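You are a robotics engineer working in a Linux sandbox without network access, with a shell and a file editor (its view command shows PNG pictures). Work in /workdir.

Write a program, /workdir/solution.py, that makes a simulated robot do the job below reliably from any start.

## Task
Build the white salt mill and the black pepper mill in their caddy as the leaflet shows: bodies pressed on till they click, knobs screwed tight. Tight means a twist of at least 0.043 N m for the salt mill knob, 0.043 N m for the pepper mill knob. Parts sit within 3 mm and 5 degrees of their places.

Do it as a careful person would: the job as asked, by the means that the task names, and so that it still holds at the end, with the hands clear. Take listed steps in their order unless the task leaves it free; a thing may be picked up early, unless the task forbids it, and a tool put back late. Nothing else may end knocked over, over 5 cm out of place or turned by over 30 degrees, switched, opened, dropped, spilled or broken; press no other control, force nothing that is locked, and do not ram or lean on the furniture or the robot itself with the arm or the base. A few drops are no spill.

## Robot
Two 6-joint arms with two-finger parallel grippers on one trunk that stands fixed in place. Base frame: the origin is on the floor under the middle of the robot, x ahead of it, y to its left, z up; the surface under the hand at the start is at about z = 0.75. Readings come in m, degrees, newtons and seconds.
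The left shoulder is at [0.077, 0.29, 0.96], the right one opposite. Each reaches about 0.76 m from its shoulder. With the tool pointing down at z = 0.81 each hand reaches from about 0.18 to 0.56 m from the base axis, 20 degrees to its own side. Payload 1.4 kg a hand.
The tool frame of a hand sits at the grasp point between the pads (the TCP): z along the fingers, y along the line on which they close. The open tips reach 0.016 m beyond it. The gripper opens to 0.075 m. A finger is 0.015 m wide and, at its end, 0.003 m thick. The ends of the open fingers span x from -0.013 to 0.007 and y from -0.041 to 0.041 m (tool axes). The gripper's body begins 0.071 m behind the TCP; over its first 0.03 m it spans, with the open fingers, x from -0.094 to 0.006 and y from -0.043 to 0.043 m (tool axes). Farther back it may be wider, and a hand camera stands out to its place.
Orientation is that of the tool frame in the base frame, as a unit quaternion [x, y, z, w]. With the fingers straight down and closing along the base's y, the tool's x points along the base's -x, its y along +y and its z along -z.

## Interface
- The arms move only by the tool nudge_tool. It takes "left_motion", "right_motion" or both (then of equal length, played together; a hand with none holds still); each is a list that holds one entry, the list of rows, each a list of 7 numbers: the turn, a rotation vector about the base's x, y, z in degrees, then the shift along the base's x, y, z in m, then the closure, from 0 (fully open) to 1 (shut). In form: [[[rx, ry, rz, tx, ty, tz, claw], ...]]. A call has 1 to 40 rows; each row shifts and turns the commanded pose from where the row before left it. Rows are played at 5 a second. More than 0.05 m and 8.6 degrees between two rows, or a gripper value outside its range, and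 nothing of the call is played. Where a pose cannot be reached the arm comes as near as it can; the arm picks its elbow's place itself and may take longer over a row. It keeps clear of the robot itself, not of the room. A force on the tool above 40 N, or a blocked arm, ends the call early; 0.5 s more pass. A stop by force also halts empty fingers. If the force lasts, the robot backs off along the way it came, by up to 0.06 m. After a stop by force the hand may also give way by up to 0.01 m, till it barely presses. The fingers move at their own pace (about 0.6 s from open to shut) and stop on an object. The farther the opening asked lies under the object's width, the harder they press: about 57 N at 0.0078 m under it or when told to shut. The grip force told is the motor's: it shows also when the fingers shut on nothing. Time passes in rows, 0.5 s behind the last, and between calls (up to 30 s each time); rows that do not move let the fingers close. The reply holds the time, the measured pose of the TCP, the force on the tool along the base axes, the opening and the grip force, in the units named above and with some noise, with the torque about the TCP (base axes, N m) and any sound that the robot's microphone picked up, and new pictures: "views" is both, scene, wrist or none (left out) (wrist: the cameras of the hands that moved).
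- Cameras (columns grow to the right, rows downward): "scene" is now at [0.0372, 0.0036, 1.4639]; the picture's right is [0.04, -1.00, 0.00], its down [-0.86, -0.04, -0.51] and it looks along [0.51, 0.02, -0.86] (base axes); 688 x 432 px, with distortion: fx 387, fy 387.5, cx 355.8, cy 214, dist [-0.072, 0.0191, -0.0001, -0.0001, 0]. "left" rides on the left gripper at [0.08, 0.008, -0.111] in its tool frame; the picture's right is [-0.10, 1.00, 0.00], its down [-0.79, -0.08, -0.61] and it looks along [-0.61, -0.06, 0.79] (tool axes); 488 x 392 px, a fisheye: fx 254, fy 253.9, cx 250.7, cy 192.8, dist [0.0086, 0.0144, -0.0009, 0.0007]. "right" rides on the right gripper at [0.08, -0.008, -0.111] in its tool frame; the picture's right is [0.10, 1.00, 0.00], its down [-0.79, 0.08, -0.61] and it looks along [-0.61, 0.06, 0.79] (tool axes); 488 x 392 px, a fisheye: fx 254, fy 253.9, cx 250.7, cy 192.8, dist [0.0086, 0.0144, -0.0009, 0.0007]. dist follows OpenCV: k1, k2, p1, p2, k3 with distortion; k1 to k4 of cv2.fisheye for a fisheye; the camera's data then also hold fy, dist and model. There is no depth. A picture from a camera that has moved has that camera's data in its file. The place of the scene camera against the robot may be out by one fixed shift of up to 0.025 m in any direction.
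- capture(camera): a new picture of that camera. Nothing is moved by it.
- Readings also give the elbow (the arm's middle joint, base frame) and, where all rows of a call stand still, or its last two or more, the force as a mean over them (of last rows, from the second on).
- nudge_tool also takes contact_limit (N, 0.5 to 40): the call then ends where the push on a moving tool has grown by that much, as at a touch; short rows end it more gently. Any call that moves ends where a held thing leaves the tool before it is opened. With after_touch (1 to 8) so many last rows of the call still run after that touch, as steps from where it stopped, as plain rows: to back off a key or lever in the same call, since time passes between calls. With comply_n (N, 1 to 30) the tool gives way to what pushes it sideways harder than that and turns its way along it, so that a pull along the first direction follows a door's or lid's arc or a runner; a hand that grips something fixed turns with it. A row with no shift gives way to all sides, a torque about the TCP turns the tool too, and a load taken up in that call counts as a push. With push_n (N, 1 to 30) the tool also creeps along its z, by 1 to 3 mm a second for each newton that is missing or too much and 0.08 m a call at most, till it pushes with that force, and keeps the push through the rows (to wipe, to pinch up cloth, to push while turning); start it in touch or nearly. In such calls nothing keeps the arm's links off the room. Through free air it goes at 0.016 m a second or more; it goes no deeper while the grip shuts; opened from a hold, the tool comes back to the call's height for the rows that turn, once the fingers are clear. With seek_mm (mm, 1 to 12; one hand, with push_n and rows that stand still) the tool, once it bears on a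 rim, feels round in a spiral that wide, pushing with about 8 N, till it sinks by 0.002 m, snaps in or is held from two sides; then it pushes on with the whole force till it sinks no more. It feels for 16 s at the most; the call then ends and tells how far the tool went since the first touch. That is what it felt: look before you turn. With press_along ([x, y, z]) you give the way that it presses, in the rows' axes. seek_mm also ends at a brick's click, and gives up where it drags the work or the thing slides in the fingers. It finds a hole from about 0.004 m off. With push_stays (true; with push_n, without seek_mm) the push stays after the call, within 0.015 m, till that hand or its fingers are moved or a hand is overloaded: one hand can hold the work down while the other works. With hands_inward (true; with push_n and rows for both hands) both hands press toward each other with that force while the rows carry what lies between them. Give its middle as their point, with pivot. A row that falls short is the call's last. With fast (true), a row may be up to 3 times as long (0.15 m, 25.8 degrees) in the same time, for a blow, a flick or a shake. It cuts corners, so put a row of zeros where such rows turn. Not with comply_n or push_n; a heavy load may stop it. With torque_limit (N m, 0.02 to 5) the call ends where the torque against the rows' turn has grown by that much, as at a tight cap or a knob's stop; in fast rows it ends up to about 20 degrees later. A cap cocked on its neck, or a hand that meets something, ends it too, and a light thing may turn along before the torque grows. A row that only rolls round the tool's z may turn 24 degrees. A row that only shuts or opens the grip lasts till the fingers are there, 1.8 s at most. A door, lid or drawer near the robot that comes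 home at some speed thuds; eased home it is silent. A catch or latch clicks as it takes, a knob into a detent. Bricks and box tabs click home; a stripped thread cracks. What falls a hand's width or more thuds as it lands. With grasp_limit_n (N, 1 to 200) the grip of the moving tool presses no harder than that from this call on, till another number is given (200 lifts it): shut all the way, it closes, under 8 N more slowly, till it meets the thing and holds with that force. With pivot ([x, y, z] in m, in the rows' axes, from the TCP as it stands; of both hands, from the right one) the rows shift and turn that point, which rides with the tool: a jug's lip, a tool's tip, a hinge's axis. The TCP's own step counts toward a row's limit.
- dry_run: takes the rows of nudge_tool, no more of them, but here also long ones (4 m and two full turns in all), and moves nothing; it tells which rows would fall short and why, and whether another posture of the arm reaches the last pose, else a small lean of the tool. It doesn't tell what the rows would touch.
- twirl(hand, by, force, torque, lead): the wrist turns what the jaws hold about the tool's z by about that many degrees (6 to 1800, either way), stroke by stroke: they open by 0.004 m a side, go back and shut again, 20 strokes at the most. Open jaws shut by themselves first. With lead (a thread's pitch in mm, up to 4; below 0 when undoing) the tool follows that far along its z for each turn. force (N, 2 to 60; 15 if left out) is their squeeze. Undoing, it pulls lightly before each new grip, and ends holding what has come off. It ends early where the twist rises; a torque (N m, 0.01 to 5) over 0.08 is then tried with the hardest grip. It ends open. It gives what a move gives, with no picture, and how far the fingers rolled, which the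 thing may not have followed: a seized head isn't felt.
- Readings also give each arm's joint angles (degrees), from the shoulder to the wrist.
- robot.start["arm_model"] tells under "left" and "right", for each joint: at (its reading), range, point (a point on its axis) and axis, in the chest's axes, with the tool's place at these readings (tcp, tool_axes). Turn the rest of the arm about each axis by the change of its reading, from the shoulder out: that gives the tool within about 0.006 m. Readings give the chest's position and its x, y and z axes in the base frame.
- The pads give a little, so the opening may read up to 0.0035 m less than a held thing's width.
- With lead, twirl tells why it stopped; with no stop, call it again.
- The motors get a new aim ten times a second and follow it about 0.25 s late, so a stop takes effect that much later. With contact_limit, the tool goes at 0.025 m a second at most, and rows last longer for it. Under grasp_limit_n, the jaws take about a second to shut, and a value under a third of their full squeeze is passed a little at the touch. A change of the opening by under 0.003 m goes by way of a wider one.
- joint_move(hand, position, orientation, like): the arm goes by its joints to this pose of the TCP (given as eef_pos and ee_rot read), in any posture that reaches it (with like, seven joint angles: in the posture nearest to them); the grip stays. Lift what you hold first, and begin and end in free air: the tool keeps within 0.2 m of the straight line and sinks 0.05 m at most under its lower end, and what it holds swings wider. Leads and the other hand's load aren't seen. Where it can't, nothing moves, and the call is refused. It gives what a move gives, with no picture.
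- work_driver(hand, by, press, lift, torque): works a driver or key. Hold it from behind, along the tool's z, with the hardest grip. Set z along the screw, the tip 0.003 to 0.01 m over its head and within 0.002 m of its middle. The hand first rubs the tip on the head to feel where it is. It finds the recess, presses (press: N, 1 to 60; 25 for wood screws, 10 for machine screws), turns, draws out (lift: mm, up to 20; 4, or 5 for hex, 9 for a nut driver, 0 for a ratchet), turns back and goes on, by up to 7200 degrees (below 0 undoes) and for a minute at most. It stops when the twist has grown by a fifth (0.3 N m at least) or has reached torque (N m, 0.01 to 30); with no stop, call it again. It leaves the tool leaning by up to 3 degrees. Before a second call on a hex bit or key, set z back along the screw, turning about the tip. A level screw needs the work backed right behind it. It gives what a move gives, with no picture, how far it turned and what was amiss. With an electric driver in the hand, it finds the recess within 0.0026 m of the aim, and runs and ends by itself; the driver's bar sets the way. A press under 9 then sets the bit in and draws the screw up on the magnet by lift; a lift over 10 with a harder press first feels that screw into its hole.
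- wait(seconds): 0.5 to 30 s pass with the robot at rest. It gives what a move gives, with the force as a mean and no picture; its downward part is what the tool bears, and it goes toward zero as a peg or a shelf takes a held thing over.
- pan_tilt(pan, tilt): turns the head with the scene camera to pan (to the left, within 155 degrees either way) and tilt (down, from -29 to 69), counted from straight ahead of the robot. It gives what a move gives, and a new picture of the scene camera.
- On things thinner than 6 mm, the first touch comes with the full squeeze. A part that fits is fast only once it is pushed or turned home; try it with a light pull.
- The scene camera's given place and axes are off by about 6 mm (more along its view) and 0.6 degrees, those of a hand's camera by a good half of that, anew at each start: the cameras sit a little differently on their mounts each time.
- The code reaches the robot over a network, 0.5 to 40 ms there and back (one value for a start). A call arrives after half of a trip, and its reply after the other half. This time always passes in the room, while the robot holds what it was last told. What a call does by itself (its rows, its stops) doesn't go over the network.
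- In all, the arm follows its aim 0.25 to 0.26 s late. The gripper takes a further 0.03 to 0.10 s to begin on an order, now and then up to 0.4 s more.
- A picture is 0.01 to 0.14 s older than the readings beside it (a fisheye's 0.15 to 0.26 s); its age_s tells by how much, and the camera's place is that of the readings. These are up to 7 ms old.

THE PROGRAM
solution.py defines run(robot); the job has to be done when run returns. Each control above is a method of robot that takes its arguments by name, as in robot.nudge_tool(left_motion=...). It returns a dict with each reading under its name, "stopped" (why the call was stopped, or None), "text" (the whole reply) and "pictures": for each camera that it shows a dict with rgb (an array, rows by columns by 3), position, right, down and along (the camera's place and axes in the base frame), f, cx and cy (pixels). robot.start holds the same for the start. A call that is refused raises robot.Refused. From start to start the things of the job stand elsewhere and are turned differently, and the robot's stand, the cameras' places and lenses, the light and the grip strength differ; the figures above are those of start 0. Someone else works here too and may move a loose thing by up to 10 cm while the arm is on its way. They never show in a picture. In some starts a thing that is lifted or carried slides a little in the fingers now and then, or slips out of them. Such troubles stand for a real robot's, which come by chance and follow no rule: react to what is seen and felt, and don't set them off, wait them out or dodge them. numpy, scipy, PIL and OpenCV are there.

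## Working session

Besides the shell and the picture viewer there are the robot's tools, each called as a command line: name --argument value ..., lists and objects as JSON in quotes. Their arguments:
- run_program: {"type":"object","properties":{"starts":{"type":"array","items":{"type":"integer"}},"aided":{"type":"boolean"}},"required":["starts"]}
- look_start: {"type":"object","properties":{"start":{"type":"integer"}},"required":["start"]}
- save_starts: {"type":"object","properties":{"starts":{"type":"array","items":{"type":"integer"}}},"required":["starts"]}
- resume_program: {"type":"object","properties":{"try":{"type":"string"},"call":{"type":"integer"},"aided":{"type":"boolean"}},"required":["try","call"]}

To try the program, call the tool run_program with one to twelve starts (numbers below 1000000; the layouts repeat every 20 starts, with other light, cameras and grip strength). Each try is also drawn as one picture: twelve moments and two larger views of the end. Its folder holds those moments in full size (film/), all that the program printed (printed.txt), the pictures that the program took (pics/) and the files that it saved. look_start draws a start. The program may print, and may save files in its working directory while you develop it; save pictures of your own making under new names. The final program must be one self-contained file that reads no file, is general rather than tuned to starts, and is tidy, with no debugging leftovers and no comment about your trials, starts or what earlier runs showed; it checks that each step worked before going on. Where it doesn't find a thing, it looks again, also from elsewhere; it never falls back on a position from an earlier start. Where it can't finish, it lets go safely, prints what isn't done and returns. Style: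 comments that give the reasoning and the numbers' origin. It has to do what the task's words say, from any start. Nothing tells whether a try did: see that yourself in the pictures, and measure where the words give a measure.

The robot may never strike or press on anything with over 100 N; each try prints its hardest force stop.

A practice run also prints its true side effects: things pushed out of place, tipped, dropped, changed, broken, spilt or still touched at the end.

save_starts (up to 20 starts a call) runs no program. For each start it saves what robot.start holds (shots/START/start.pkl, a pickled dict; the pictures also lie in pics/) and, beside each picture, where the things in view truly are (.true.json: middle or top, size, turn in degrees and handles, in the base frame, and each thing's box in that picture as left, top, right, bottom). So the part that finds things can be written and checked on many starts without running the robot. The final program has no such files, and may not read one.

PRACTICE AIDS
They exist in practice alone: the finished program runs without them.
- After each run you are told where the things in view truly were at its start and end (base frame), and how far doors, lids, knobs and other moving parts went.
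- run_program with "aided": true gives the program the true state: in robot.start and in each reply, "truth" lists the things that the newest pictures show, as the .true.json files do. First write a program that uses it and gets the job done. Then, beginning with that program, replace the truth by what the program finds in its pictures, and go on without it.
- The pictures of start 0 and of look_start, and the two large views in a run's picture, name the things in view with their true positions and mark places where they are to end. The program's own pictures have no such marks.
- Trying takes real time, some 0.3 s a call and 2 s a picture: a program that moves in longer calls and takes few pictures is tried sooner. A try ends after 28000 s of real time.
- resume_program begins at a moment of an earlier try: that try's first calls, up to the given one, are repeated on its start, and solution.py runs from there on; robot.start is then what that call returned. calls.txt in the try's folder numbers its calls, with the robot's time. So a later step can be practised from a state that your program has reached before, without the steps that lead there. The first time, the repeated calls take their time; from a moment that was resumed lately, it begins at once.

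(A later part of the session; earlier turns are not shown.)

```bash
mkdir -p /workdir/dev; cd /workdir; cat > dev/base0.py <<'E'
import numpy as np, pickle, time
from scipy.spatial.transform import Rotation as Rot
np.set_printoptions(precision=4,suppress=True,linewidth=200)
SIDE={'left':1.,'right':-1.}
def rx(a): c,s=np.cos(a),np.sin(a); return np.array([[1,0,0],[0,c,-s],[0,s,c]])
def ry(a): c,s=np.cos(a),np.sin(a); return np.array([[c,0,s],[0,1,0],[-s,0,c]])
def rz(a): c,s=np.cos(a),np.sin(a); return np.array([[c,-s,0],[s,c,0],[0,0,1]])
DOWN=np.diag([-1.,1,-1])
def ori(az,tilt): return rz(np.radians(az))@ry(-np.radians(tilt))@DOWN
L1,L2,BEND,L3,L4,CRANK=0.264,np.hypot(.245,.06),np.arctan2(.06,.245),0.074,0.1663,0.044
def fk(h,q,full=False):
    p=np.array([.06,.3*SIDE[h],.96]);R=rz(q[0]);P=[p];A=[R[:,2]]
    p=p+R@[.02,0,0];P.append(p);A.append(R[:,1]);R=R@ry(q[1])
    p=p+R@[0,0,L1];P.append(p);A.append(R[:,1]);R=R@ry(q[2])
    p=p+R@[.245,0,.06];P.append(p);A.append(R[:,1]);R=R@ry(q[3])
    p=p+R@[0,0,-L3];P.append(p);A.append(R[:,0]);R=R@rx(q[4])
    P.append(p);A.append(R[:,2]);R=R@rz(q[5])
    p=p+R@[-CRANK,0,-L4]
    return (p,R@DOWN,np.array(P),np.array(A)) if full else (p,R@DOWN)
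def q_of(h,r):
    a=np.radians(np.array(r[h+'_joint angles'])[[0,1,3,4,5,6]]);s=SIDE[h]
    return np.array([-s*a[0],a[1],a[2]-np.pi/2,a[3]-np.pi/2,s*(a[4]-np.pi/2),s*a[5]])
LO=np.radians([-148,-88,2-90,-88-90,-88,-118]);HI=np.radians([148,118,175-90,88-90,88,118])
def ik(h,p,R):
    w=p-CRANK*R[:,0]-L4*R[:,2]-[.06,.3*SIDE[h],.96]
    az=np.arctan2(w[1],w[0]);M=rz(-az)@R@DOWN
    pitch=np.arctan2(M[0,2],M[2,2]);yaw=-np.arcsin(np.clip(M[1,2],-1,1));roll=np.arctan2(M[1,0],M[1,1])
    u=np.hypot(w[0],w[1])-.02+L3*np.sin(pitch);v=w[2]+L3*np.cos(pitch);d=np.hypot(u,v)
    c=(d*d-L1*L1-L2*L2)/(2*L1*L2)
    if abs(c)>1: return None
    e=np.arccos(c);q2=np.arctan2(u,v)-np.arctan2(L2*np.sin(e),L1+L2*c);q3=e-np.pi/2+BEND
    return np.array([az,q2,q3,pitch-q2-q3,yaw,roll])
def ok(q,m=0): return q is not None and np.all(q>LO+np.radians(m)) and np.all(q<HI-np.radians(m))
def pose_of(h,r): return np.array(r[h+'_eef_pos']),Rot.from_quat(r[h+'_ee_rot']).as_matrix()
class Bot:
    def __init__(s,robot):
        s.robot=robot;s.r=robot.start;s.log=[]
        s.cmd={h:pose_of(h,s.r) for h in SIDE};s.claw={h:0. for h in SIDE}
    def play(s,h,poses,claw=None,still=0,views='none',**kw):
        if claw is not None: s.claw[h]=claw
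        rows=[];p0,R0=s.cmd[h]
        for p,R in poses:
            rows.append([float(x) for x in (*Rot.from_matrix(R@R0.T).as_rotvec(degrees=True),*(p-p0),s.claw[h])]);p0,R0=p,R
        rows+=[[0,0,0,0,0,0,s.claw[h]]]*still
        s.r=r=s.robot.nudge_tool(**{h+'_motion':[rows]},views=views,**kw)
        s.cmd[h]=(p0,R0)
        if 'out of reach' in r['text'] or r['stopped']: print('!!',r['stopped'],[l for l in r['text'].split('\n') if ':' not in l or 'reach' in l])
        s.log.append((h,p0,R0,r));return r
    def go(s,h,p,R,step=0.03,**kw):
        p=np.array(p,float);p0,R0=s.cmd[h]
        rv=Rot.from_matrix(R@R0.T).as_rotvec()
        n=int(max(1,np.ceil(np.linalg.norm(p-p0)/step),np.ceil(np.linalg.norm(rv)/0.12)))
        return s.play(h,[(p0+(p-p0)*k/n,Rot.from_rotvec(rv*k/n).as_matrix()@R0) for k in range(1,n+1)],**kw)
    def goq(s,h,q,step=0.03,**kw):
        q0=ik(h,*s.cmd[h]);n=1
        while True:
            P=[fk(h,q0+(q-q0)*k/n) for k in range(n+1)]
            if all(np.linalg.norm(a[0]-b[0])<step and Rot.from_matrix(a[1]@b[1].T).magnitude()<0.13 for a,b in zip(P,P[1:])): break
            n+=1
        P=P[1:]
        while len(P)>36: s.play(h,P[:36]);P=P[36:]
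        return s.play(h,P,**kw)
E
cat > tmp/reach.py <<'E'
import sys;sys.path.insert(0,'dev')
from base0 import *
for s in(0,3,7):
  d=pickle.load(open(f'shots/{s}/start.pkl','rb'))
  for h in SIDE:
    q=q_of(h,d);p,R=fk(h,q);P,RR=pose_of(h,d);print((p-P)*1000,np.degrees(ik(h,P,RR)-q))
for z in(.76,.81,.87,.91,.97,1.0):
  print('z',z)
  for t in(-90,-70,-60,-45,-36,-25,-15,0,10,20,30,35,40,45):
    best=(0,0);out=[]
    for az in range(0,181,5):
        rr=[r for r in np.arange(.2,.8,.004) if (q:=ik('left',np.array([.06+r,.3,z]),ori(az,t))) is not None and ok(q,3) and q[2]>np.radians(25-90)]
        if rr and max(rr)>best[0]: best=(max(rr),az)
        if az%30==0: out.append(f'{az}:{min(rr):.2f}-{max(rr):.2f}' if rr else f'{az}:---')
    print('  ',t,'best %.3f az %d'%best,*out)
E
python3 tmp/reach.py
```

```text
[ 0.236  -0.0378  0.1213] [-0.016  -0.1144  0.1662 -0.1201 -0.0068 -0.0237]
[ 0.3923 -0.0926 -0.2345] [ 0.0413  0.0116 -0.0564  0.1188  0.0242  0.0169]
[-0.0302  0.0487 -0.1558] [ 0.027  -0.0865  0.0389 -0.0413 -0.0812 -0.0824]
[-0.0711  0.1367  0.2754] [-0.042   0.0983 -0.0389 -0.0063  0.0241 -0.1016]
[-0.0724  0.1571 -0.1735] [-0.0395  0.0042 -0.0498  0.0243  0.0351  0.0421]
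[0.2179 0.1048 0.2374] [-0.0376 -0.0412  0.0979 -0.0844 -0.0343 -0.107 ]
z 0.76
   -90 best 0.284 az 120 0:--- 30:--- 60:--- 90:--- 120:0.20-0.28 150:--- 180:---
   -70 best 0.596 az 115 0:--- 30:--- 60:0.20-0.22 90:0.20-0.38 120:0.20-0.47 150:0.20-0.21 180:---
   -60 best 0.592 az 115 0:--- 30:0.20-0.22 60:0.20-0.28 90:0.20-0.45 120:0.20-0.56 150:0.20-0.22 180:---
   -45 best 0.608 az 120 0:0.20-0.27 30:0.20-0.29 60:0.20-0.36 90:0.20-0.49 120:0.20-0.61 150:--- 180:---
   -36 best 0.600 az 120 0:0.20-0.32 30:0.20-0.34 60:0.20-0.40 90:0.20-0.50 120:0.20-0.60 150:--- 180:---
   -25 best 0.592 az 120 0:0.20-0.37 30:0.20-0.39 60:0.20-0.44 90:0.20-0.51 120:0.20-0.59 150:--- 180:---
   -15 best 0.576 az 120 0:0.20-0.42 30:0.20-0.44 60:0.20-0.47 90:0.20-0.52 120:0.20-0.58 150:--- 180:---
   0 best 0.548 az 115 0:0.20-0.49 30:0.20-0.49 60:0.20-0.51 90:0.20-0.53 120:0.20-0.46 150:--- 180:---
   10 best 0.532 az 95 0:0.20-0.53 30:0.20-0.53 60:0.20-0.53 90:0.20-0.53 120:--- 150:--- 180:---
   20 best 0.572 az 0 0:0.20-0.57 30:0.20-0.56 60:0.20-0.55 90:0.20-0.53 120:--- 150:--- 180:---
   30 best 0.612 az 0 0:0.20-0.61 30:0.20-0.60 60:0.20-0.57 90:0.20-0.52 120:--- 150:--- 180:---
   35 best 0.632 az 0 0:0.22-0.63 30:0.20-0.62 60:0.20-0.58 90:0.20-0.52 120:--- 150:--- 180:---
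   40 best 0.652 az 0 0:0.24-0.65 30:0.22-0.64 60:0.20-0.59 90:0.21-0.52 120:--- 150:--- 180:---
   45 best 0.672 az 0 0:0.26-0.67 30:0.23-0.65 60:0.20-0.60 90:0.26-0.51 120:--- 150:--- 180:---
z 0.81
   -90 best 0.276 az 120 0:--- 30:--- 60:--- 90:--- 120:0.20-0.28 150:--- 180:---
   -70 best 0.608 az 115 0:--- 30:--- 60:0.20-0.20 90:0.20-0.37 120:0.20-0.47 150:--- 180:---
   -60 best 0.600 az 115 0:--- 30:--- 60:0.20-0.26 90:0.20-0.44 120:0.20-0.56 150:--- 180:---
   -45 best 0.612 az 120 0:0.20-0.24 30:0.20-0.27 60:0.20-0.34 90:0.20-0.49 120:0.20-0.61 150:--- 180:---
   -36 best 0.600 az 120 0:0.20-0.29 30:0.20-0.32 60:0.20-0.39 90:0.20-0.50 120:0.20-0.60 150:--- 180:---
   -25 best 0.588 az 120 0:0.20-0.36 30:0.20-0.37 60:0.20-0.43 90:0.20-0.51 120:0.20-0.59 150:--- 180:---
   -15 best 0.572 az 120 0:0.20-0.41 30:0.20-0.42 60:0.20-0.46 90:0.20-0.52 120:0.20-0.57 150:--- 180:---
   0 best 0.540 az 115 0:0.20-0.48 30:0.20-0.48 60:0.20-0.50 90:0.20-0.52 120:0.20-0.46 150:--- 180:---
   10 best 0.524 az 50 0:0.20-0.52 30:0.20-0.52 60:0.20-0.52 90:0.20-0.52 120:--- 150:--- 180:---
   20 best 0.564 az 0 0:0.20-0.56 30:0.20-0.56 60:0.20-0.54 90:0.20-0.52 120:--- 150:--- 180:---
   30 best 0.608 az 0 0:0.20-0.61 30:0.20-0.60 60:0.20-0.56 90:0.20-0.52 120:--- 150:--- 180:---
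   35 best 0.628 az 0 0:0.20-0.63 30:0.20-0.62 60:0.20-0.57 90:0.20-0.52 120:--- 150:--- 180:---
   40 best 0.648 az 0 0:0.22-0.65 30:0.20-0.63 60:0.20-0.58 90:0.21-0.51 120:--- 150:--- 180:---
   45 best 0.668 az 0 0:0.24-0.67 30:0.21-0.65 60:0.20-0.59 90:0.26-0.50 120:--- 150:--- 180:---
z 0.87
   -90 best 0.256 az 125 0:--- 30:--- 60:--- 90:--- 120:0.20-0.25 150:--- 180:---
   -70 best 0.612 az 115 0:--- 30:--- 60:--- 90:0.20-0.32 120:0.20-0.47 150:--- 180:---
   -60 best 0.600 az 115 0:--- 30:--- 60:0.20-0.21 90:0.20-0.41 120:0.20-0.56 150:--- 180:---
   -45 best 0.608 az 120 0:--- 30:0.20-0.22 60:0.20-0.30 90:0.20-0.47 120:0.20-0.61 150:--- 180:---
   -36 best 0.592 az 120 0:0.20-0.24 30:0.20-0.27 60:0.20-0.35 90:0.20-0.48 120:0.20-0.59 150:--- 180:---
   -25 best 0.576 az 120 0:0.20-0.31 30:0.20-0.33 60:0.20-0.40 90:0.20-0.49 120:0.20-0.58 150:--- 180:---
   -15 best 0.560 az 120 0:0.20-0.38 30:0.20-0.39 60:0.20-0.44 90:0.20-0.50 120:0.20-0.56 150:--- 180:---
   0 best 0.524 az 115 0:0.20-0.46 30:0.20-0.47 60:0.20-0.48 90:0.20-0.50 120:0.20-0.46 150:--- 180:---
   10 best 0.508 az 0 0:0.20-0.51 30:0.20-0.51 60:0.20-0.51 90:0.20-0.50 120:--- 150:--- 180:---
   20 best 0.548 az 0 0:0.20-0.55 30:0.20-0.54 60:0.20-0.53 90:0.20-0.50 120:--- 150:--- 180:---
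   30 best 0.596 az 0 0:0.20-0.60 30:0.20-0.58 60:0.20-0.55 90:0.20-0.50 120:--- 150:--- 180:---
   35 best 0.616 az 0 0:0.20-0.62 30:0.20-0.60 60:0.20-0.56 90:0.20-0.49 120:--- 150:--- 180:---
   40 best 0.636 az 0 0:0.20-0.64 30:0.20-0.62 60:0.20-0.57 90:0.21-0.48 120:--- 150:--- 180:---
   45 best 0.660 az 0 0:0.20-0.66 30:0.20-0.64 60:0.20-0.58 90:0.26-0.48 120:--- 150:--- 180:---
z 0.91
   -90 best 0.236 az 125 0:--- 30:--- 60:--- 90:--- 120:0.20-0.22 150:--- 180:---
   -70 best 0.612 az 115 0:--- 30:--- 60:--- 90:0.20-0.25 120:0.20-0.47 150:--- 180:---
   -60 best 0.596 az 115 0:--- 30:--- 60:--- 90:0.20-0.37 120:0.20-0.56 150:0.20-0.20 180:---
   -45 best 0.600 az 120 0:--- 30:--- 60:0.20-0.24 90:0.20-0.44 120:0.20-0.60 150:0.20-0.21 180:---
   -36 best 0.584 az 120 0:--- 30:0.20-0.21 60:0.20-0.30 90:0.20-0.46 120:0.20-0.58 150:--- 180:---
   -25 best 0.564 az 120 0:0.20-0.26 30:0.20-0.29 60:0.20-0.36 90:0.20-0.47 120:0.20-0.56 150:--- 180:---
   -15 best 0.548 az 120 0:0.20-0.34 30:0.20-0.36 60:0.20-0.40 90:0.20-0.48 120:0.20-0.55 150:--- 180:---
   0 best 0.500 az 115 0:0.20-0.44 30:0.20-0.44 60:0.20-0.46 90:0.20-0.48 120:0.20-0.46 150:--- 180:---
   10 best 0.492 az 0 0:0.20-0.49 30:0.20-0.49 60:0.20-0.49 90:0.20-0.48 120:--- 150:--- 180:---
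   20 best 0.536 az 0 0:0.20-0.54 30:0.20-0.53 60:0.20-0.51 90:0.20-0.48 120:--- 150:--- 180:---
   30 best 0.580 az 0 0:0.20-0.58 30:0.20-0.57 60:0.20-0.54 90:0.20-0.47 120:--- 150:--- 180:---
   35 best 0.604 az 0 0:0.20-0.60 30:0.20-0.59 60:0.20-0.54 90:0.20-0.46 120:--- 150:--- 180:---
   40 best 0.628 az 0 0:0.20-0.63 30:0.20-0.61 60:0.20-0.56 90:0.21-0.45 120:--- 150:--- 180:---
   45 best 0.648 az 0 0:0.20-0.65 30:0.20-0.63 60:0.20-0.57 90:0.26-0.44 120:--- 150:--- 180:---
z 0.97
   -90 best 0.200 az 140 0:--- 30:--- 60:--- 90:--- 120:--- 150:--- 180:---
   -70 best 0.600 az 115 0:--- 30:--- 60:--- 90:--- 120:0.20-0.47 150:0.20-0.22 180:---
   -60 best 0.584 az 115 0:--- 30:--- 60:--- 90:--- 120:0.20-0.56 150:0.20-0.22 180:---
   -45 best 0.580 az 120 0:--- 30:--- 60:--- 90:0.20-0.36 120:0.20-0.58 150:0.20-0.21 180:---
   -36 best 0.564 az 120 0:--- 30:--- 60:--- 90:0.20-0.39 120:0.20-0.56 150:--- 180:---
   -25 best 0.540 az 120 0:--- 30:--- 60:0.20-0.23 90:0.20-0.41 120:0.20-0.54 150:--- 180:---
   -15 best 0.508 az 120 0:0.20-0.22 30:0.20-0.25 60:0.20-0.32 90:0.20-0.42 120:0.20-0.51 150:--- 180:---
   0 best 0.444 az 120 0:0.20-0.38 30:0.20-0.39 60:0.20-0.40 90:0.20-0.42 120:0.20-0.44 150:--- 180:---
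   10 best 0.456 az 0 0:0.20-0.46 30:0.20-0.45 60:0.20-0.44 90:0.20-0.42 120:--- 150:--- 180:---
   20 best 0.508 az 0 0:0.20-0.51 30:0.20-0.50 60:0.20-0.48 90:0.20-0.41 120:--- 150:--- 180:---
   30 best 0.556 az 0 0:0.20-0.56 30:0.20-0.54 60:0.20-0.51 90:0.20-0.40 120:--- 150:--- 180:---
   35 best 0.580 az 0 0:0.20-0.58 30:0.20-0.56 60:0.20-0.52 90:0.20-0.38 120:--- 150:--- 180:---
   40 best 0.600 az 0 0:0.20-0.60 30:0.20-0.58 60:0.20-0.53 90:0.22-0.36 120:--- 150:--- 180:---
   45 best 0.624 az 0 0:0.20-0.62 30:0.20-0.60 60:0.20-0.54 90:--- 120:--- 150:--- 180:---
z 1.0
   -90 best 0.000 az 0 0:--- 30:--- 60:--- 90:--- 120:--- 150:--- 180:---
   -70 best 0.596 az 115 0:--- 30:--- 60:--- 90:--- 120:0.20-0.47 150:0.20-0.22 180:---
   -60 best 0.572 az 115 0:--- 30:--- 60:--- 90:--- 120:0.20-0.56 150:0.20-0.22 180:---
   -45 best 0.568 az 120 0:--- 30:--- 60:--- 90:--- 120:0.20-0.57 150:0.20-0.21 180:---
   -36 best 0.548 az 120 0:--- 30:--- 60:--- 90:--- 120:0.20-0.55 150:--- 180:---
   -25 best 0.516 az 120 0:--- 30:--- 60:--- 90:0.20-0.35 120:0.20-0.52 150:--- 180:---
   -15 best 0.476 az 120 0:--- 30:--- 60:--- 90:0.20-0.36 120:0.20-0.48 150:--- 180:---
   0 best 0.392 az 120 0:0.20-0.33 30:0.20-0.34 60:0.20-0.35 90:0.20-0.37 120:0.20-0.39 150:--- 180:---
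   10 best 0.424 az 0 0:0.20-0.42 30:0.20-0.42 60:0.20-0.40 90:0.20-0.36 120:--- 150:--- 180:---
   20 best 0.488 az 0 0:0.20-0.49 30:0.20-0.48 60:0.20-0.44 90:0.20-0.35 120:--- 150:--- 180:---
   30 best 0.536 az 0 0:0.20-0.54 30:0.20-0.52 60:0.20-0.48 90:--- 120:--- 150:--- 180:---
   35 best 0.560 az 0 0:0.20-0.56 30:0.20-0.54 60:0.20-0.50 90:--- 120:--- 150:--- 180:---
   40 best 0.588 az 0 0:0.20-0.59 30:0.20-0.57 60:0.20-0.51 90:--- 120:--- 150:--- 180:---
   45 best 0.612 az 0 0:0.20-0.61 30:0.20-0.59 60:0.20-0.52 90:--- 120:--- 150:--- 180:---
```

```bash
cd /workdir; cat > dev/exp1.py <<'E'
def run(robot):
    b=Bot(robot)
    rng=np.random.default_rng(1)
    park={h:(np.array([.22,.50*SIDE[h],.99]),ori(50*SIDE[h],0)) for h in SIDE}
    for h in SIDE: b.goq(h,ik(h,*park[h]))
    b.log.append(('scene',None,None,robot.capture(camera='scene')))
    for h in SIDE:
        s=SIDE[h];Q=[]
        while len(Q)<16:
            p=np.array([rng.uniform(.3,.56),s*rng.uniform(-.08,.36),rng.uniform(.93,.98)])
            rad=np.degrees(np.arctan2(p[1]-.3*s,p[0]-.06))
            k=len(Q)%4
            if k==0: az,t=rng.uniform(-20,20),rng.uniform(0,35)
            elif k==1: az,t=rng.uniform(-80,80),rng.uniform(-10,20)
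            elif k==2: az,t=rng.uniform(90,120),rng.uniform(-45,-10)
            else: az,t=-rng.uniform(90,120),rng.uniform(-45,-10)
            q=ik(h,p,ori(rad+az,t))
            if ok(q,4) and q[2]>np.radians(-62): Q.append(q)
        Q.sort(key=lambda q:q[5])
        for i,q in enumerate(Q):
            q0=ik(h,*b.cmd[h])
            low=min(fk(h,q0+(q-q0)*k/10)[0][2] for k in range(11))
            if low<.92: print('low',low);continue
            b.goq(h,q,still=2,views='wrist')
            if i%8==3:
                for sg in(1,-1):
                    b.goq(h,q+np.radians(sg*3)*np.array([1,.6,.6,.6,1,0.3]))
                    b.goq(h,q,still=2,views='wrist')
        q=ik(h,np.array([.40,.2*s,.95]),ori(-15*s,10));b.goq(h,q,still=2)
        if h=='left':
            for d in list(np.arange(0,2.01,.25))+list(np.arange(1.75,-2.01,-.25))+list(np.arange(-1.75,.6,.25)):
                r=b.goq(h,q+np.radians(d))
                print('ramp',d,np.degrees(q_of(h,r)-q),r[h+'_force'])
            for k in range(3):
                r=robot.wait(seconds=3);print('wait',np.degrees(q_of(h,r)-q),r[h+'_eef_pos'])
        b.goq(h,ik(h,*park[h]))
    pickle.dump(b.log,open('log.pkl','wb'))
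E
cat dev/base0.py dev/exp1.py > solution.py
```

```text
(no output)
```

run_program --starts '[3,4,12]' --aided true

```text
start 3: the program ran to its end; ended at 145 s after 93 calls; force stops 1, the hardest at 49 N; side effects: none; picture: runs/003_start3/film.png
truly, at the start (base frame, m): mill caddy middle [0.553, -0.242, 0.759], turned -169.0 degrees; salt mill foot middle [0.557, 0.29, 0.759], turned 177.0 degrees; salt grinder shaft middle [0.488, -0.002, 0.819], turned -96.0 degrees; salt grinder ring middle [0.611, 0.176, 0.757], turned 111.0 degrees; mill spring middle [0.598, 0.08, 0.758], turned -75.0 degrees; salt mill head middle [0.372, 0.019, 0.767], turned 129.0 degrees; pepper mill foot middle [0.309, -0.133, 0.759], turned -108.0 degrees; pepper grinder shaft middle [0.482, -0.061, 0.819], turned -96.0 degrees; pepper grinder ring middle [0.395, -0.254, 0.757], turned -99.0 degrees; mill spring middle [0.507, -0.158, 0.758], turned -58.0 degrees; pepper mill head middle [0.407, 0.131, 0.767], turned 76.0 degrees; salt mill body middle [0.392, -0.08, 0.794], turned 176.0 degrees; salt mill knob middle [0.523, 0.161, 0.758], turned -135.0 degrees; pepper mill body middle [0.475, -0.371, 0.794], turned 23.0 degrees; pepper mill knob middle [0.562, -0.332, 0.758], turned -13.0 degrees; juicer jug middle [0.504, -0.623, 0.78], turned -174.0 degrees
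truly, at the end (base frame, m): mill caddy middle [0.553, -0.242, 0.759], turned -169.0 degrees; salt mill foot middle [0.557, 0.29, 0.759], turned 177.0 degrees; salt grinder shaft middle [0.488, -0.002, 0.819], turned -96.0 degrees; salt grinder ring middle [0.611, 0.176, 0.757], turned 111.0 degrees; mill spring middle [0.598, 0.08, 0.758], turned -75.0 degrees; salt mill head middle [0.372, 0.019, 0.767], turned 129.0 degrees; pepper mill foot middle [0.309, -0.133, 0.759], turned -108.0 degrees; pepper grinder shaft middle [0.482, -0.061, 0.819], turned -96.0 degrees; pepper grinder ring middle [0.395, -0.254, 0.757], turned -99.0 degrees; mill spring middle [0.507, -0.158, 0.758], turned -58.0 degrees; pepper mill head middle [0.407, 0.131, 0.767], turned 76.0 degrees; salt mill body middle [0.392, -0.08, 0.794], turned 176.0 degrees; salt mill knob middle [0.523, 0.161, 0.758], turned -135.0 degrees; pepper mill body middle [0.475, -0.371, 0.794], turned 23.0 degrees; pepper mill knob middle [0.562, -0.332, 0.758], turned -13.0 degrees; juicer jug middle [0.504, -0.623, 0.78], turned -174.0 degrees
351  15.4861 -10.161    9.6722  -3.0318 -72.2148] [-0.6, 0.2, 0.2]
ramp 1.25 [  8.1351  15.4861 -10.161    9.6722  -3.2318 -72.4148] [-2.4, 0.1, -1.4]
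ramp 1.0 [  7.9351  15.3861 -10.161    9.5722  -3.2318 -73.0148] [0.5, 0.3, -1.5]
ramp 0.75 [  7.7351  15.0861 -10.161    9.0722  -3.6318 -73.4148] [3.6, -1.1, 0.2]
ramp 0.5 [  7.5351  14.7861 -10.161    8.6722  -3.8318 -73.8148] [2.0, -0.5, 0.6]
ramp 0.25 [  7.3351  14.4861 -10.161    8.6722  -4.2318 -74.2148] [2.0, 0.0, -0.1]
ramp 0.0 [  7.0351  14.1861 -10.161    8.4722  -4.5318 -74.2148] [0.8, 0.2, -1.6]
ramp -0.25 [  6.7351  13.8861 -10.161    8.3722  -4.5318 -74.4148] [2.5, -0.4, -1.0]
ramp -0.5 [  6.6351  13.6861 -10.461    8.2722  -4.8318 -74.8148] [-0.5, -0.3, -1.0]
ramp -0.75 [  6.4351  13.2861 -10.561    8.0722  -5.1318 -75.0148] [1.4, -0.4, -1.4]
ramp -1.0 [  6.2351  12.5861 -10.561    7.5722  -5.6318 -75.5148] [-1.5, 0.2, -1.6]
ramp -1.25 [  5.9351  12.2861 -10.561    7.4722  -5.9318 -76.0148] [2.6, -1.2, -1.0]
ramp -1.5 [  5.6351  11.9861 -10.561    7.1722  -6.1318 -76.3148] [3.5, 0.0, 0.0]
ramp -1.75 [  5.4351  11.5861 -10.561    6.7722  -6.5318 -76.7148] [4.7, -0.5, 0.2]
ramp -2.0 [  5.1351  10.8861 -10.461    6.3722  -6.6318 -76.8148] [4.7, -0.9, 0.5]
ramp -1.75 [  5.3351  10.8861 -10.461    6.3722  -6.6318 -76.8148] [2.1, -0.4, 0.8]
ramp -1.5 [  5.4351  10.9861 -10.761    6.7722  -6.4318 -76.5148] [-5.3, 0.0, -1.5]
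ramp -1.25 [  5.4351  10.9861 -10.761    6.7722  -6.5318 -76.5148] [-2.5, -1.3, -0.5]
ramp -1.0 [  5.6351  10.9861 -10.661    6.7722  -6.3318 -76.1148] [-0.6, 0.0, 0.4]
ramp -0.75 [  5.9351  11.0861 -10.661    6.7722  -6.3318 -75.8148] [-0.6, -1.2, 0.3]
ramp -0.5 [  6.2351  11.2861 -10.361    6.9722  -5.9318 -75.7148] [0.5, -0.1, 1.8]
ramp -0.25 [  6.3351  11.9861 -10.461    7.1722  -5.6318 -75.1148] [-2.5, 0.0, 0.6]
ramp 0.0 [  6.5351  12.4861 -10.461    7.5722  -5.2318 -74.8148] [-2.2, 0.4, -0.7]
ramp 0.25 [  6.7351  12.9861 -10.461    7.8722  -4.8318 -74.6148] [-1.2, 1.3, -1.2]
ramp 0.5 [  7.1351  13.1861 -10.461    7.9722  -4.9318 -74.3148] [-2.1, -0.5, 0.2]
wait [  7.1351  13.1861 -10.461    7.9722  -4.9318 -74.3148] [0.4534, 0.2651, 0.9134]
wait [  7.1351  13.1861 -10.461    7.9722  -4.9318 -74.3148] [0.4533, 0.2652, 0.9133]
wait [  7.1351  13.2861 -10.461    7.9722  -4.8318 -74.3148] [0.4532, 0.2653, 0.9131]
!! stopped in row 11 (left hand): the force on the tool passed its limit at 49 N (the readings are from after the stop); the commanded pose is now the measured one []

start 4: the program ran to its end; ended at 162 s after 93 calls; force stops 0; side effects: none; picture: runs/003_start4/film.png
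truly, at the start (base frame, m): mill caddy middle [0.356, -0.012, 0.759], turned 177.0 degrees; salt mill foot middle [0.504, 0.216, 0.759], turned 128.0 degrees; salt grinder shaft middle [0.525, 0.117, 0.819], turned -87.0 degrees; salt grinder ring middle [0.695, 0.359, 0.757], turned -3.0 degrees; mill spring middle [0.425, 0.165, 0.758], turned 1.0 degrees; salt mill head middle [0.615, 0.033, 0.767], turned 9.0 degrees; pepper mill foot middle [0.384, -0.246, 0.759], turned -7.0 degrees; pepper grinder shaft middle [0.528, 0.057, 0.819], turned -87.0 degrees; pepper grinder ring middle [0.587, -0.246, 0.757], turned -12.0 degrees; mill spring middle [0.703, -0.303, 0.758], turned -147.0 degrees; pepper mill head middle [0.531, -0.154, 0.767], turned 16.0 degrees; salt mill body middle [0.516, 0.319, 0.794], turned -105.0 degrees; salt mill knob middle [0.405, 0.124, 0.758], turned -29.0 degrees; pepper mill body middle [0.53, -0.034, 0.794], turned 167.0 degrees; pepper mill knob middle [0.502, -0.241, 0.758], turned 51.0 degrees; shaft holder middle [0.527, 0.087, 0.756], turned -87.0 degrees
truly, at the end (base frame, m): mill caddy middle [0.356, -0.012, 0.759], turned 177.0 degrees; salt mill foot middle [0.504, 0.216, 0.759], turned 128.0 degrees; salt grinder shaft middle [0.525, 0.117, 0.819], turned -87.0 degrees; salt grinder ring middle [0.695, 0.359, 0.757], turned -3.0 degrees; mill spring middle [0.425, 0.165, 0.758], turned 1.0 degrees; salt mill head middle [0.615, 0.033, 0.767], turned 9.0 degrees; pepper mill foot middle [0.384, -0.246, 0.759], turned -7.0 degrees; pepper grinder shaft middle [0.528, 0.057, 0.819], turned -87.0 degrees; pepper grinder ring middle [0.587, -0.246, 0.757], turned -12.0 degrees; mill spring middle [0.703, -0.303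, 0.758], turned -147.0 degrees; pepper mill head middle [0.531, -0.154, 0.767], turned 16.0 degrees; salt mill body middle [0.516, 0.319, 0.794], turned -105.0 degrees; salt mill knob middle [0.405, 0.124, 0.758], turned -29.0 degrees; pepper mill body middle [0.53, -0.034, 0.794], turned 167.0 degrees; pepper mill knob middle [0.502, -0.241, 0.758], turned 51.0 degrees; juicer jug middle [0.504, -0.523, 0.78], turned -174.0 degrees
2] [1.2, -1.0, 1.0]
ramp 1.25 [0.9351 0.6861 1.139  1.2722 0.7682 0.7852] [-2.3, 0.8, -0.8]
ramp 1.5 [1.2351 0.6861 1.339  1.1722 0.9682 1.1852] [0.0, -0.4, 1.5]
ramp 1.75 [1.4351 0.9861 1.539  1.3722 1.5682 1.3852] [-1.0, -0.2, -0.3]
ramp 2.0 [1.6351 1.1861 1.839  1.4722 1.5682 1.6852] [1.0, -0.6, 0.7]
ramp 1.75 [1.4351 1.1861 1.839  1.4722 1.5682 1.6852] [0.4, 0.7, 0.7]
ramp 1.5 [1.6351 1.1861 1.839  1.4722 1.4682 1.5852] [-0.6, 0.3, -0.4]
ramp 1.25 [1.4351 1.1861 1.739  1.4722 1.4682 1.5852] [-1.6, 1.1, -1.8]
ramp 1.0 [1.3351 1.1861 1.539  1.3722 1.3682 1.2852] [-1.2, 0.0, -0.1]
ramp 0.75 [1.2351 1.1861 1.439  1.2722 1.1682 1.1852] [0.6, 0.9, -0.7]
ramp 0.5 [0.8351 1.0861 1.239  0.9722 1.1682 0.8852] [-1.5, 1.7, -2.3]
ramp 0.25 [0.6351 0.9861 1.039  0.7722 0.9682 0.7852] [-1.0, 0.7, -1.8]
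ramp 0.0 [0.4351 0.3861 0.639  0.2722 0.4682 0.0852] [1.1, 0.6, 0.1]
ramp -0.25 [0.0351 0.1861 0.339  0.1722 0.4682 0.0852] [-2.3, 1.2, -1.0]
ramp -0.5 [-0.1649  0.0861  0.039  -0.1278  0.0682 -0.0148] [2.1, -0.6, -0.4]
ramp -0.75 [-0.4649  0.0861 -0.061  -0.2278 -0.1318 -0.3148] [2.5, -0.7, -0.6]
ramp -1.0 [-0.6649 -0.2139 -0.461  -0.5278 -0.4318 -0.5148] [-0.2, 0.6, -1.3]
ramp -1.25 [-0.9649 -0.4139 -0.761  -0.6278 -0.7318 -0.9148] [3.2, -0.3, 0.4]
ramp -1.5 [-1.4649 -0.7139 -0.761  -0.9278 -0.8318 -0.9148] [1.1, -0.4, -0.4]
ramp -1.75 [-1.4649 -1.2139 -1.061  -1.3278 -1.1318 -1.2148] [1.4, 0.0, 0.0]
ramp -2.0 [-1.6649 -1.4139 -1.261  -1.6278 -1.5318 -1.6148] [1.0, 0.4, 0.7]
ramp -1.75 [-1.6649 -1.3139 -1.261  -1.6278 -1.4318 -1.6148] [0.6, -0.2, -0.2]
ramp -1.5 [-1.4649 -1.4139 -1.261  -1.5278 -1.3318 -1.6148] [1.9, -0.1, 0.5]
ramp -1.25 [-1.3649 -1.3139 -1.261  -1.3278 -1.4318 -1.6148] [2.8, -0.5, 1.1]
ramp -1.0 [-1.2649 -1.3139 -1.261  -1.2278 -1.2318 -1.4148] [0.6, 0.1, 0.7]
ramp -0.75 [-0.9649 -1.3139 -1.061  -1.1278 -1.1318 -1.3148] [1.7, -0.7, 0.7]
ramp -0.5 [-0.8649 -1.2139 -0.761  -0.8278 -0.8318 -0.8148] [1.1, -0.6, 1.1]
ramp -0.25 [-0.5649 -1.0139 -0.461  -0.7278 -0.7318 -0.7148] [0.1, 0.6, 0.5]
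ramp 0.0 [-0.3649 -0.7139 -0.261  -0.3278 -0.4318 -0.3148] [-0.4, -0.3, 0.2]
ramp 0.25 [ 0.1351 -0.5139  0.139  -0.2278 -0.4318 -0.3148] [-2.2, 0.2, -0.3]
ramp 0.5 [ 0.3351 -0.0139  0.139   0.0722  0.0682  0.0852] [-1.7, 0.4, 0.0]
wait [ 0.4351 -0.0139  0.139   0.0722  0.0682  0.0852] [0.3997, 0.2027, 0.9492]
wait [ 0.4351 -0.0139  0.239   0.0722  0.0682  0.0852] [0.3996, 0.2029, 0.949]
wait [ 0.4351 -0.0139  0.239   0.0722  0.0682  0.0852] [0.3996, 0.203, 0.9488]

start 12: the program ran to its end; ended at 158 s after 93 calls; force stops 0; side effects: none; picture: runs/003_start12/film.png
truly, at the start (base frame, m): mill caddy middle [0.489, 0.025, 0.759], turned -90.0 degrees; salt mill foot middle [0.682, 0.375, 0.759], turned -22.0 degrees; salt grinder shaft middle [0.574, 0.079, 0.819], turned -81.0 degrees; salt grinder ring middle [0.465, 0.452, 0.757], turned -142.0 degrees; mill spring middle [0.526, 0.242, 0.758], turned 17.0 degrees; salt mill head middle [0.588, 0.197, 0.767], turned -77.0 degrees; pepper mill foot middle [0.418, -0.3, 0.759], turned 61.0 degrees; pepper grinder shaft middle [0.584, 0.02, 0.819], turned -81.0 degrees; pepper grinder ring middle [0.508, -0.121, 0.757], turned 156.0 degrees; mill spring middle [0.497, -0.247, 0.758], turned -167.0 degrees; pepper mill head middle [0.418, -0.13, 0.767], turned -83.0 degrees; salt mill body middle [0.358, -0.007, 0.794], turned -145.0 degrees; salt mill knob middle [0.518, 0.17, 0.758], turned 157.0 degrees; pepper mill body middle [0.337, -0.196, 0.794], turned -3.0 degrees; pepper mill knob middle [0.584, -0.09, 0.758], turned -112.0 degrees; shaft holder middle [0.579, 0.049, 0.756], turned -81.0 degrees
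truly, at the end (base frame, m): mill caddy middle [0.489, 0.025, 0.759], turned -90.0 degrees; salt mill foot middle [0.682, 0.375, 0.759], turned -22.0 degrees; salt grinder shaft middle [0.574, 0.079, 0.819], turned -81.0 degrees; salt grinder ring middle [0.465, 0.452, 0.757], turned -142.0 degrees; mill spring middle [0.526, 0.242, 0.758], turned 17.0 degrees; salt mill head middle [0.588, 0.197, 0.767], turned -77.0 degrees; pepper mill foot middle [0.418, -0.3, 0.759], turned 61.0 degrees; pepper grinder shaft middle [0.584, 0.02, 0.819], turned -81.0 degrees; pepper grinder ring middle [0.508, -0.121, 0.757], turned 156.0 degrees; mill spring middle [0.497, -0.247, 0.758], turned -167.0 degrees; pepper mill head middle [0.418, -0.13, 0.767], turned -83.0 degrees; salt mill body middle [0.358, -0.007, 0.794], turned -145.0 degrees; salt mill knob middle [0.518, 0.17, 0.758], turned 157.0 degrees; pepper mill body middle [0.337, -0.196, 0.794], turned -3.0 degrees; pepper mill knob middle [0.584, -0.09, 0.758], turned -112.0 degrees; juicer jug middle [0.504, -0.523, 0.78], turned -174.0 degrees
2.1, -2.1, 0.7]
ramp 1.25 [0.9351 0.8861 0.839  0.8722 0.8682 0.8852] [-2.1, 1.3, -1.0]
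ramp 1.5 [1.1351 0.9861 1.039  1.1722 1.2682 0.9852] [-1.7, -1.2, -0.1]
ramp 1.75 [1.5351 1.1861 1.439  1.2722 1.4682 1.2852] [1.6, 0.0, 0.6]
ramp 2.0 [1.7351 1.2861 1.539  1.4722 1.6682 1.3852] [-2.7, 0.5, -0.4]
ramp 1.75 [1.6351 1.3861 1.539  1.5722 1.5682 1.4852] [-0.7, -0.3, -1.2]
ramp 1.5 [1.5351 1.3861 1.539  1.4722 1.4682 1.3852] [-0.6, 0.1, -0.4]
ramp 1.25 [1.5351 1.2861 1.539  1.4722 1.3682 1.2852] [1.3, 0.0, 0.2]
ramp 1.0 [1.2351 1.2861 1.439  1.4722 1.4682 1.2852] [0.3, 0.1, -1.1]
ramp 0.75 [1.0351 1.2861 1.139  1.3722 1.3682 1.0852] [0.0, 0.6, -0.5]
ramp 0.5 [0.8351 1.1861 1.039  1.0722 1.1682 0.9852] [-1.7, 0.7, -0.6]
ramp 0.25 [0.6351 0.9861 0.839  0.9722 0.9682 0.4852] [-0.3, 1.2, -0.8]
ramp 0.0 [0.3351 0.7861 0.239  0.6722 0.6682 0.4852] [2.6, -0.7, 0.1]
ramp -0.25 [0.0351 0.6861 0.039  0.4722 0.4682 0.0852] [-0.9, 0.9, -1.3]
ramp -0.5 [-0.1649  0.4861 -0.061   0.2722  0.1682  0.0852] [2.0, 0.1, 0.3]
ramp -0.75 [-0.4649  0.2861 -0.261   0.0722 -0.1318 -0.3148] [0.9, 0.2, -1.8]
ramp -1.0 [-0.7649  0.0861 -0.661  -0.1278 -0.2318 -0.7148] [-0.5, 0.6, -0.4]
ramp -1.25 [-1.0649 -0.3139 -0.761  -0.5278 -0.6318 -0.9148] [1.0, -0.9, -0.5]
ramp -1.5 [-1.1649 -0.7139 -1.061  -1.0278 -0.9318 -1.1148] [-0.1, 0.1, -0.8]
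ramp -1.75 [-1.3649 -0.9139 -1.261  -1.0278 -1.0318 -1.3148] [0.5, -0.8, -1.2]
ramp -2.0 [-1.6649 -1.0139 -1.761  -1.2278 -1.3318 -1.7148] [0.5, 0.9, -1.4]
ramp -1.75 [-1.6649 -1.0139 -1.761  -1.3278 -1.2318 -1.6148] [0.4, -0.5, -2.3]
ramp -1.5 [-1.4649 -1.0139 -1.661  -1.3278 -1.3318 -1.7148] [2.4, -1.4, 1.2]
ramp -1.25 [-1.3649 -1.0139 -1.561  -1.3278 -1.2318 -1.6148] [1.3, -1.6, 1.0]
ramp -1.0 [-1.2649 -1.0139 -1.261  -1.2278 -1.1318 -1.2148] [-1.4, -0.5, 0.6]
ramp -0.75 [-0.9649 -1.0139 -1.161  -1.1278 -0.9318 -1.0148] [-1.0, 1.1, -0.5]
ramp -0.5 [-0.7649 -1.0139 -0.961  -1.0278 -0.9318 -1.0148] [0.3, -0.9, 1.0]
ramp -0.25 [-0.5649 -0.7139 -0.761  -0.4278 -0.7318 -0.7148] [-1.0, -0.4, 1.1]
ramp 0.0 [-0.4649 -0.5139 -0.261  -0.3278 -0.2318 -0.3148] [0.5, 0.6, 0.8]
ramp 0.25 [ 0.0351 -0.5139 -0.061  -0.2278 -0.2318 -0.2148] [1.2, -0.3, 1.8]
ramp 0.5 [ 0.2351 -0.3139  0.139  -0.1278  0.2682  0.0852] [0.2, -1.3, 0.7]
wait [ 0.2351 -0.3139  0.139  -0.1278  0.2682  0.0852] [0.4006, 0.202, 0.951]
wait [ 0.2351 -0.2139  0.139  -0.1278  0.2682  0.0852] [0.4004, 0.2022, 0.9503]
wait [ 0.2351 -0.2139  0.239  -0.1278  0.2682  0.0852] [0.4003, 0.2024, 0.9501]
```

```bash
cd /workdir; ls runs; cat runs/*_start3/printed.txt | tail -50 | cut -c1-200
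```

```text
002_start3
003_start12
003_start3
003_start4
!! None ['left hand out of reach, approached as far as the arm can: row 25 (row 25: joint 6 at its end (1 is at the shoulder); short by 0.016 m and 6.0 degrees)']
!! None ['left hand out of reach, approached as far as the arm can: row 5 (row 5: joint 4 at its end (1 is at the shoulder); short by 0.01 m and 2.0 degrees)']
!! None ['left hand out of reach, approached as far as the arm can: row 7 (row 7: joint 4 at its end (1 is at the shoulder); short by 0.02 m and 7.0 degrees)']
!! None ['left hand out of reach, approached as far as the arm can: row 9 (row 9: joint 4 at its end (1 is at the shoulder); short by 0.029 m and 7.0 degrees)']
!! None ['left hand out of reach, approached as far as the arm can: row 2 (row 2: joint 4 at its end (1 is at the shoulder); short by 0.006 m and 0.0 degrees)']
!! None ['left hand out of reach, approached as far as the arm can: row 2 (row 2: joint 4 at its end (1 is at the shoulder); short by 0.01 m and 1.0 degrees)']
!! None ['left hand out of reach, approached as far as the arm can: row 1 (row 1: joint 4 at its end (1 is at the shoulder); short by 0.01 m and 4.0 degrees)']
!! None ['left hand out of reach, approached as far as the arm can: row 1 (row 1: joint 4 at its end (1 is at the shoulder); short by 0.008 m and 3.0 degrees)']
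!! None ['left hand out of reach, approached as far as the arm can: row 7 (row 7: joint 4 at its end (1 is at the shoulder); short by 0.017 m and 2.0 degrees)']
!! None ['left hand out of reach, approached as far as the arm can: row 1 (row 1: joint 4 at its end (1 is at the shoulder); short by 0.025 m and 2.0 degrees)']
!! None ['left hand out of reach, approached as far as the arm can: row 1 (row 1: joint 4 at its end (1 is at the shoulder); short by 0.019 m and 3.0 degrees)']
ramp 0.0 [  6.6351  14.2861 -11.161    8.5722  -5.5318 -74.2148] [3.4, -1.0, 0.6]
ramp 0.25 [  6.8351  14.2861 -10.961    8.5722  -5.1318 -74.2148] [2.8, -1.4, 1.2]
ramp 0.5 [  7.0351  14.2861 -10.861    8.5722  -4.6318 -74.1148] [2.0, -0.1, 1.1]
ramp 0.75 [  7.3351  14.2861 -10.561    8.5722  -4.7318 -74.0148] [3.4, -0.8, 0.2]
ramp 1.0 [  7.4351  14.3861 -10.561    8.7722  -4.3318 -73.5148] [0.2, -0.8, -0.5]
ramp 1.25 [  7.7351  14.5861 -10.561    8.7722  -3.9318 -73.2148] [0.1, -0.5, 0.4]
ramp 1.5 [  7.9351  14.8861 -10.661    9.0722  -3.6318 -72.8148] [-0.7, -0.5, 0.0]
ramp 1.75 [  8.2351  15.2861 -10.561    9.4722  -3.4318 -72.6148] [-4.1, 0.4, -1.3]
ramp 2.0 [  8.4351  15.4861 -10.161    9.6722  -2.9318 -72.1148] [-0.9, -0.8, 0.1]
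ramp 1.75 [  8.4351  15.4861 -10.161    9.5722  -3.0318 -72.2148] [-0.6, 0.6, 0.5]
ramp 1.5 [  8.1351  15.4861 -10.161    9.6722  -3.0318 -72.2148] [-0.6, 0.2, 0.2]
ramp 1.25 [  8.1351  15.4861 -10.161    9.6722  -3.2318 -72.4148] [-2.4, 0.1, -1.4]
ramp 1.0 [  7.9351  15.3861 -10.161    9.5722  -3.2318 -73.0148] [0.5, 0.3, -1.5]
ramp 0.75 [  7.7351  15.0861 -10.161    9.0722  -3.6318 -73.4148] [3.6, -1.1, 0.2]
ramp 0.5 [  7.5351  14.7861 -10.161    8.6722  -3.8318 -73.8148] [2.0, -0.5, 0.6]
ramp 0.25 [  7.3351  14.4861 -10.161    8.6722  -4.2318 -74.2148] [2.0, 0.0, -0.1]
ramp 0.0 [  7.0351  14.1861 -10.161    8.4722  -4.5318 -74.2148] [0.8, 0.2, -1.6]
ramp -0.25 [  6.7351  13.8861 -10.161    8.3722  -4.5318 -74.4148] [2.5, -0.4, -1.0]
ramp -0.5 [  6.6351  13.6861 -10.461    8.2722  -4.8318 -74.8148] [-0.5, -0.3, -1.0]
ramp -0.75 [  6.4351  13.2861 -10.561    8.0722  -5.1318 -75.0148] [1.4, -0.4, -1.4]
ramp -1.0 [  6.2351  12.5861 -10.561    7.5722  -5.6318 -75.5148] [-1.5, 0.2, -1.6]
ramp -1.25 [  5.9351  12.2861 -10.561    7.4722  -5.9318 -76.0148] [2.6, -1.2, -1.0]
ramp -1.5 [  5.6351  11.9861 -10.561    7.1722  -6.1318 -76.3148] [3.5, 0.0, 0.0]
ramp -1.75 [  5.4351  11.5861 -10.561    6.7722  -6.5318 -76.7148] [4.7, -0.5, 0.2]
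ramp -2.0 [  5.1351  10.8861 -10.461    6.3722  -6.6318 -76.8148] [4.7, -0.9, 0.5]
ramp -1.75 [  5.3351  10.8861 -10.461    6.3722  -6.6318 -76.8148] [2.1, -0.4, 0.8]
ramp -1.5 [  5.4351  10.9861 -10.761    6.7722  -6.4318 -76.5148] [-5.3, 0.0, -1.5]
ramp -1.25 [  5.4351  10.9861 -10.761    6.7722  -6.5318 -76.5148] [-2.5, -1.3, -0.5]
ramp -1.0 [  5.6351  10.9861 -10.661    6.7722  -6.3318 -76.1148] [-0.6, 0.0, 0.4]
ramp -0.75 [  5.9351  11.0861 -10.661    6.7722  -6.3318 -75.8148] [-0.6, -1.2, 0.3]
ramp -0.5 [  6.2351  11.2861 -10.361    6.9722  -5.9318 -75.7148] [0.5, -0.1, 1.8]
ramp -0.25 [  6.3351  11.9861 -10.461    7.1722  -5.6318 -75.1148] [-2.5, 0.0, 0.6]
ramp 0.0 [  6.5351  12.4861 -10.461    7.5722  -5.2318 -74.8148] [-2.2, 0.4, -0.7]
ramp 0.25 [  6.7351  12.9861 -10.461    7.8722  -4.8318 -74.6148] [-1.2, 1.3, -1.2]
ramp 0.5 [  7.1351  13.1861 -10.461    7.9722  -4.9318 -74.3148] [-2.1, -0.5, 0.2]
wait [  7.1351  13.1861 -10.461    7.9722  -4.9318 -74.3148] [0.4534, 0.2651, 0.9134]
wait [  7.1351  13.1861 -10.461    7.9722  -4.9318 -74.3148] [0.4533, 0.2652, 0.9133]
wait [  7.1351  13.2861 -10.461    7.9722  -4.8318 -74.3148] [0.4532, 0.2653, 0.9131]
!! stopped in row 11 (left hand): the force on the tool passed its limit at 49 N (the readings are from after the stop); the commanded pose is now the measured one []
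```

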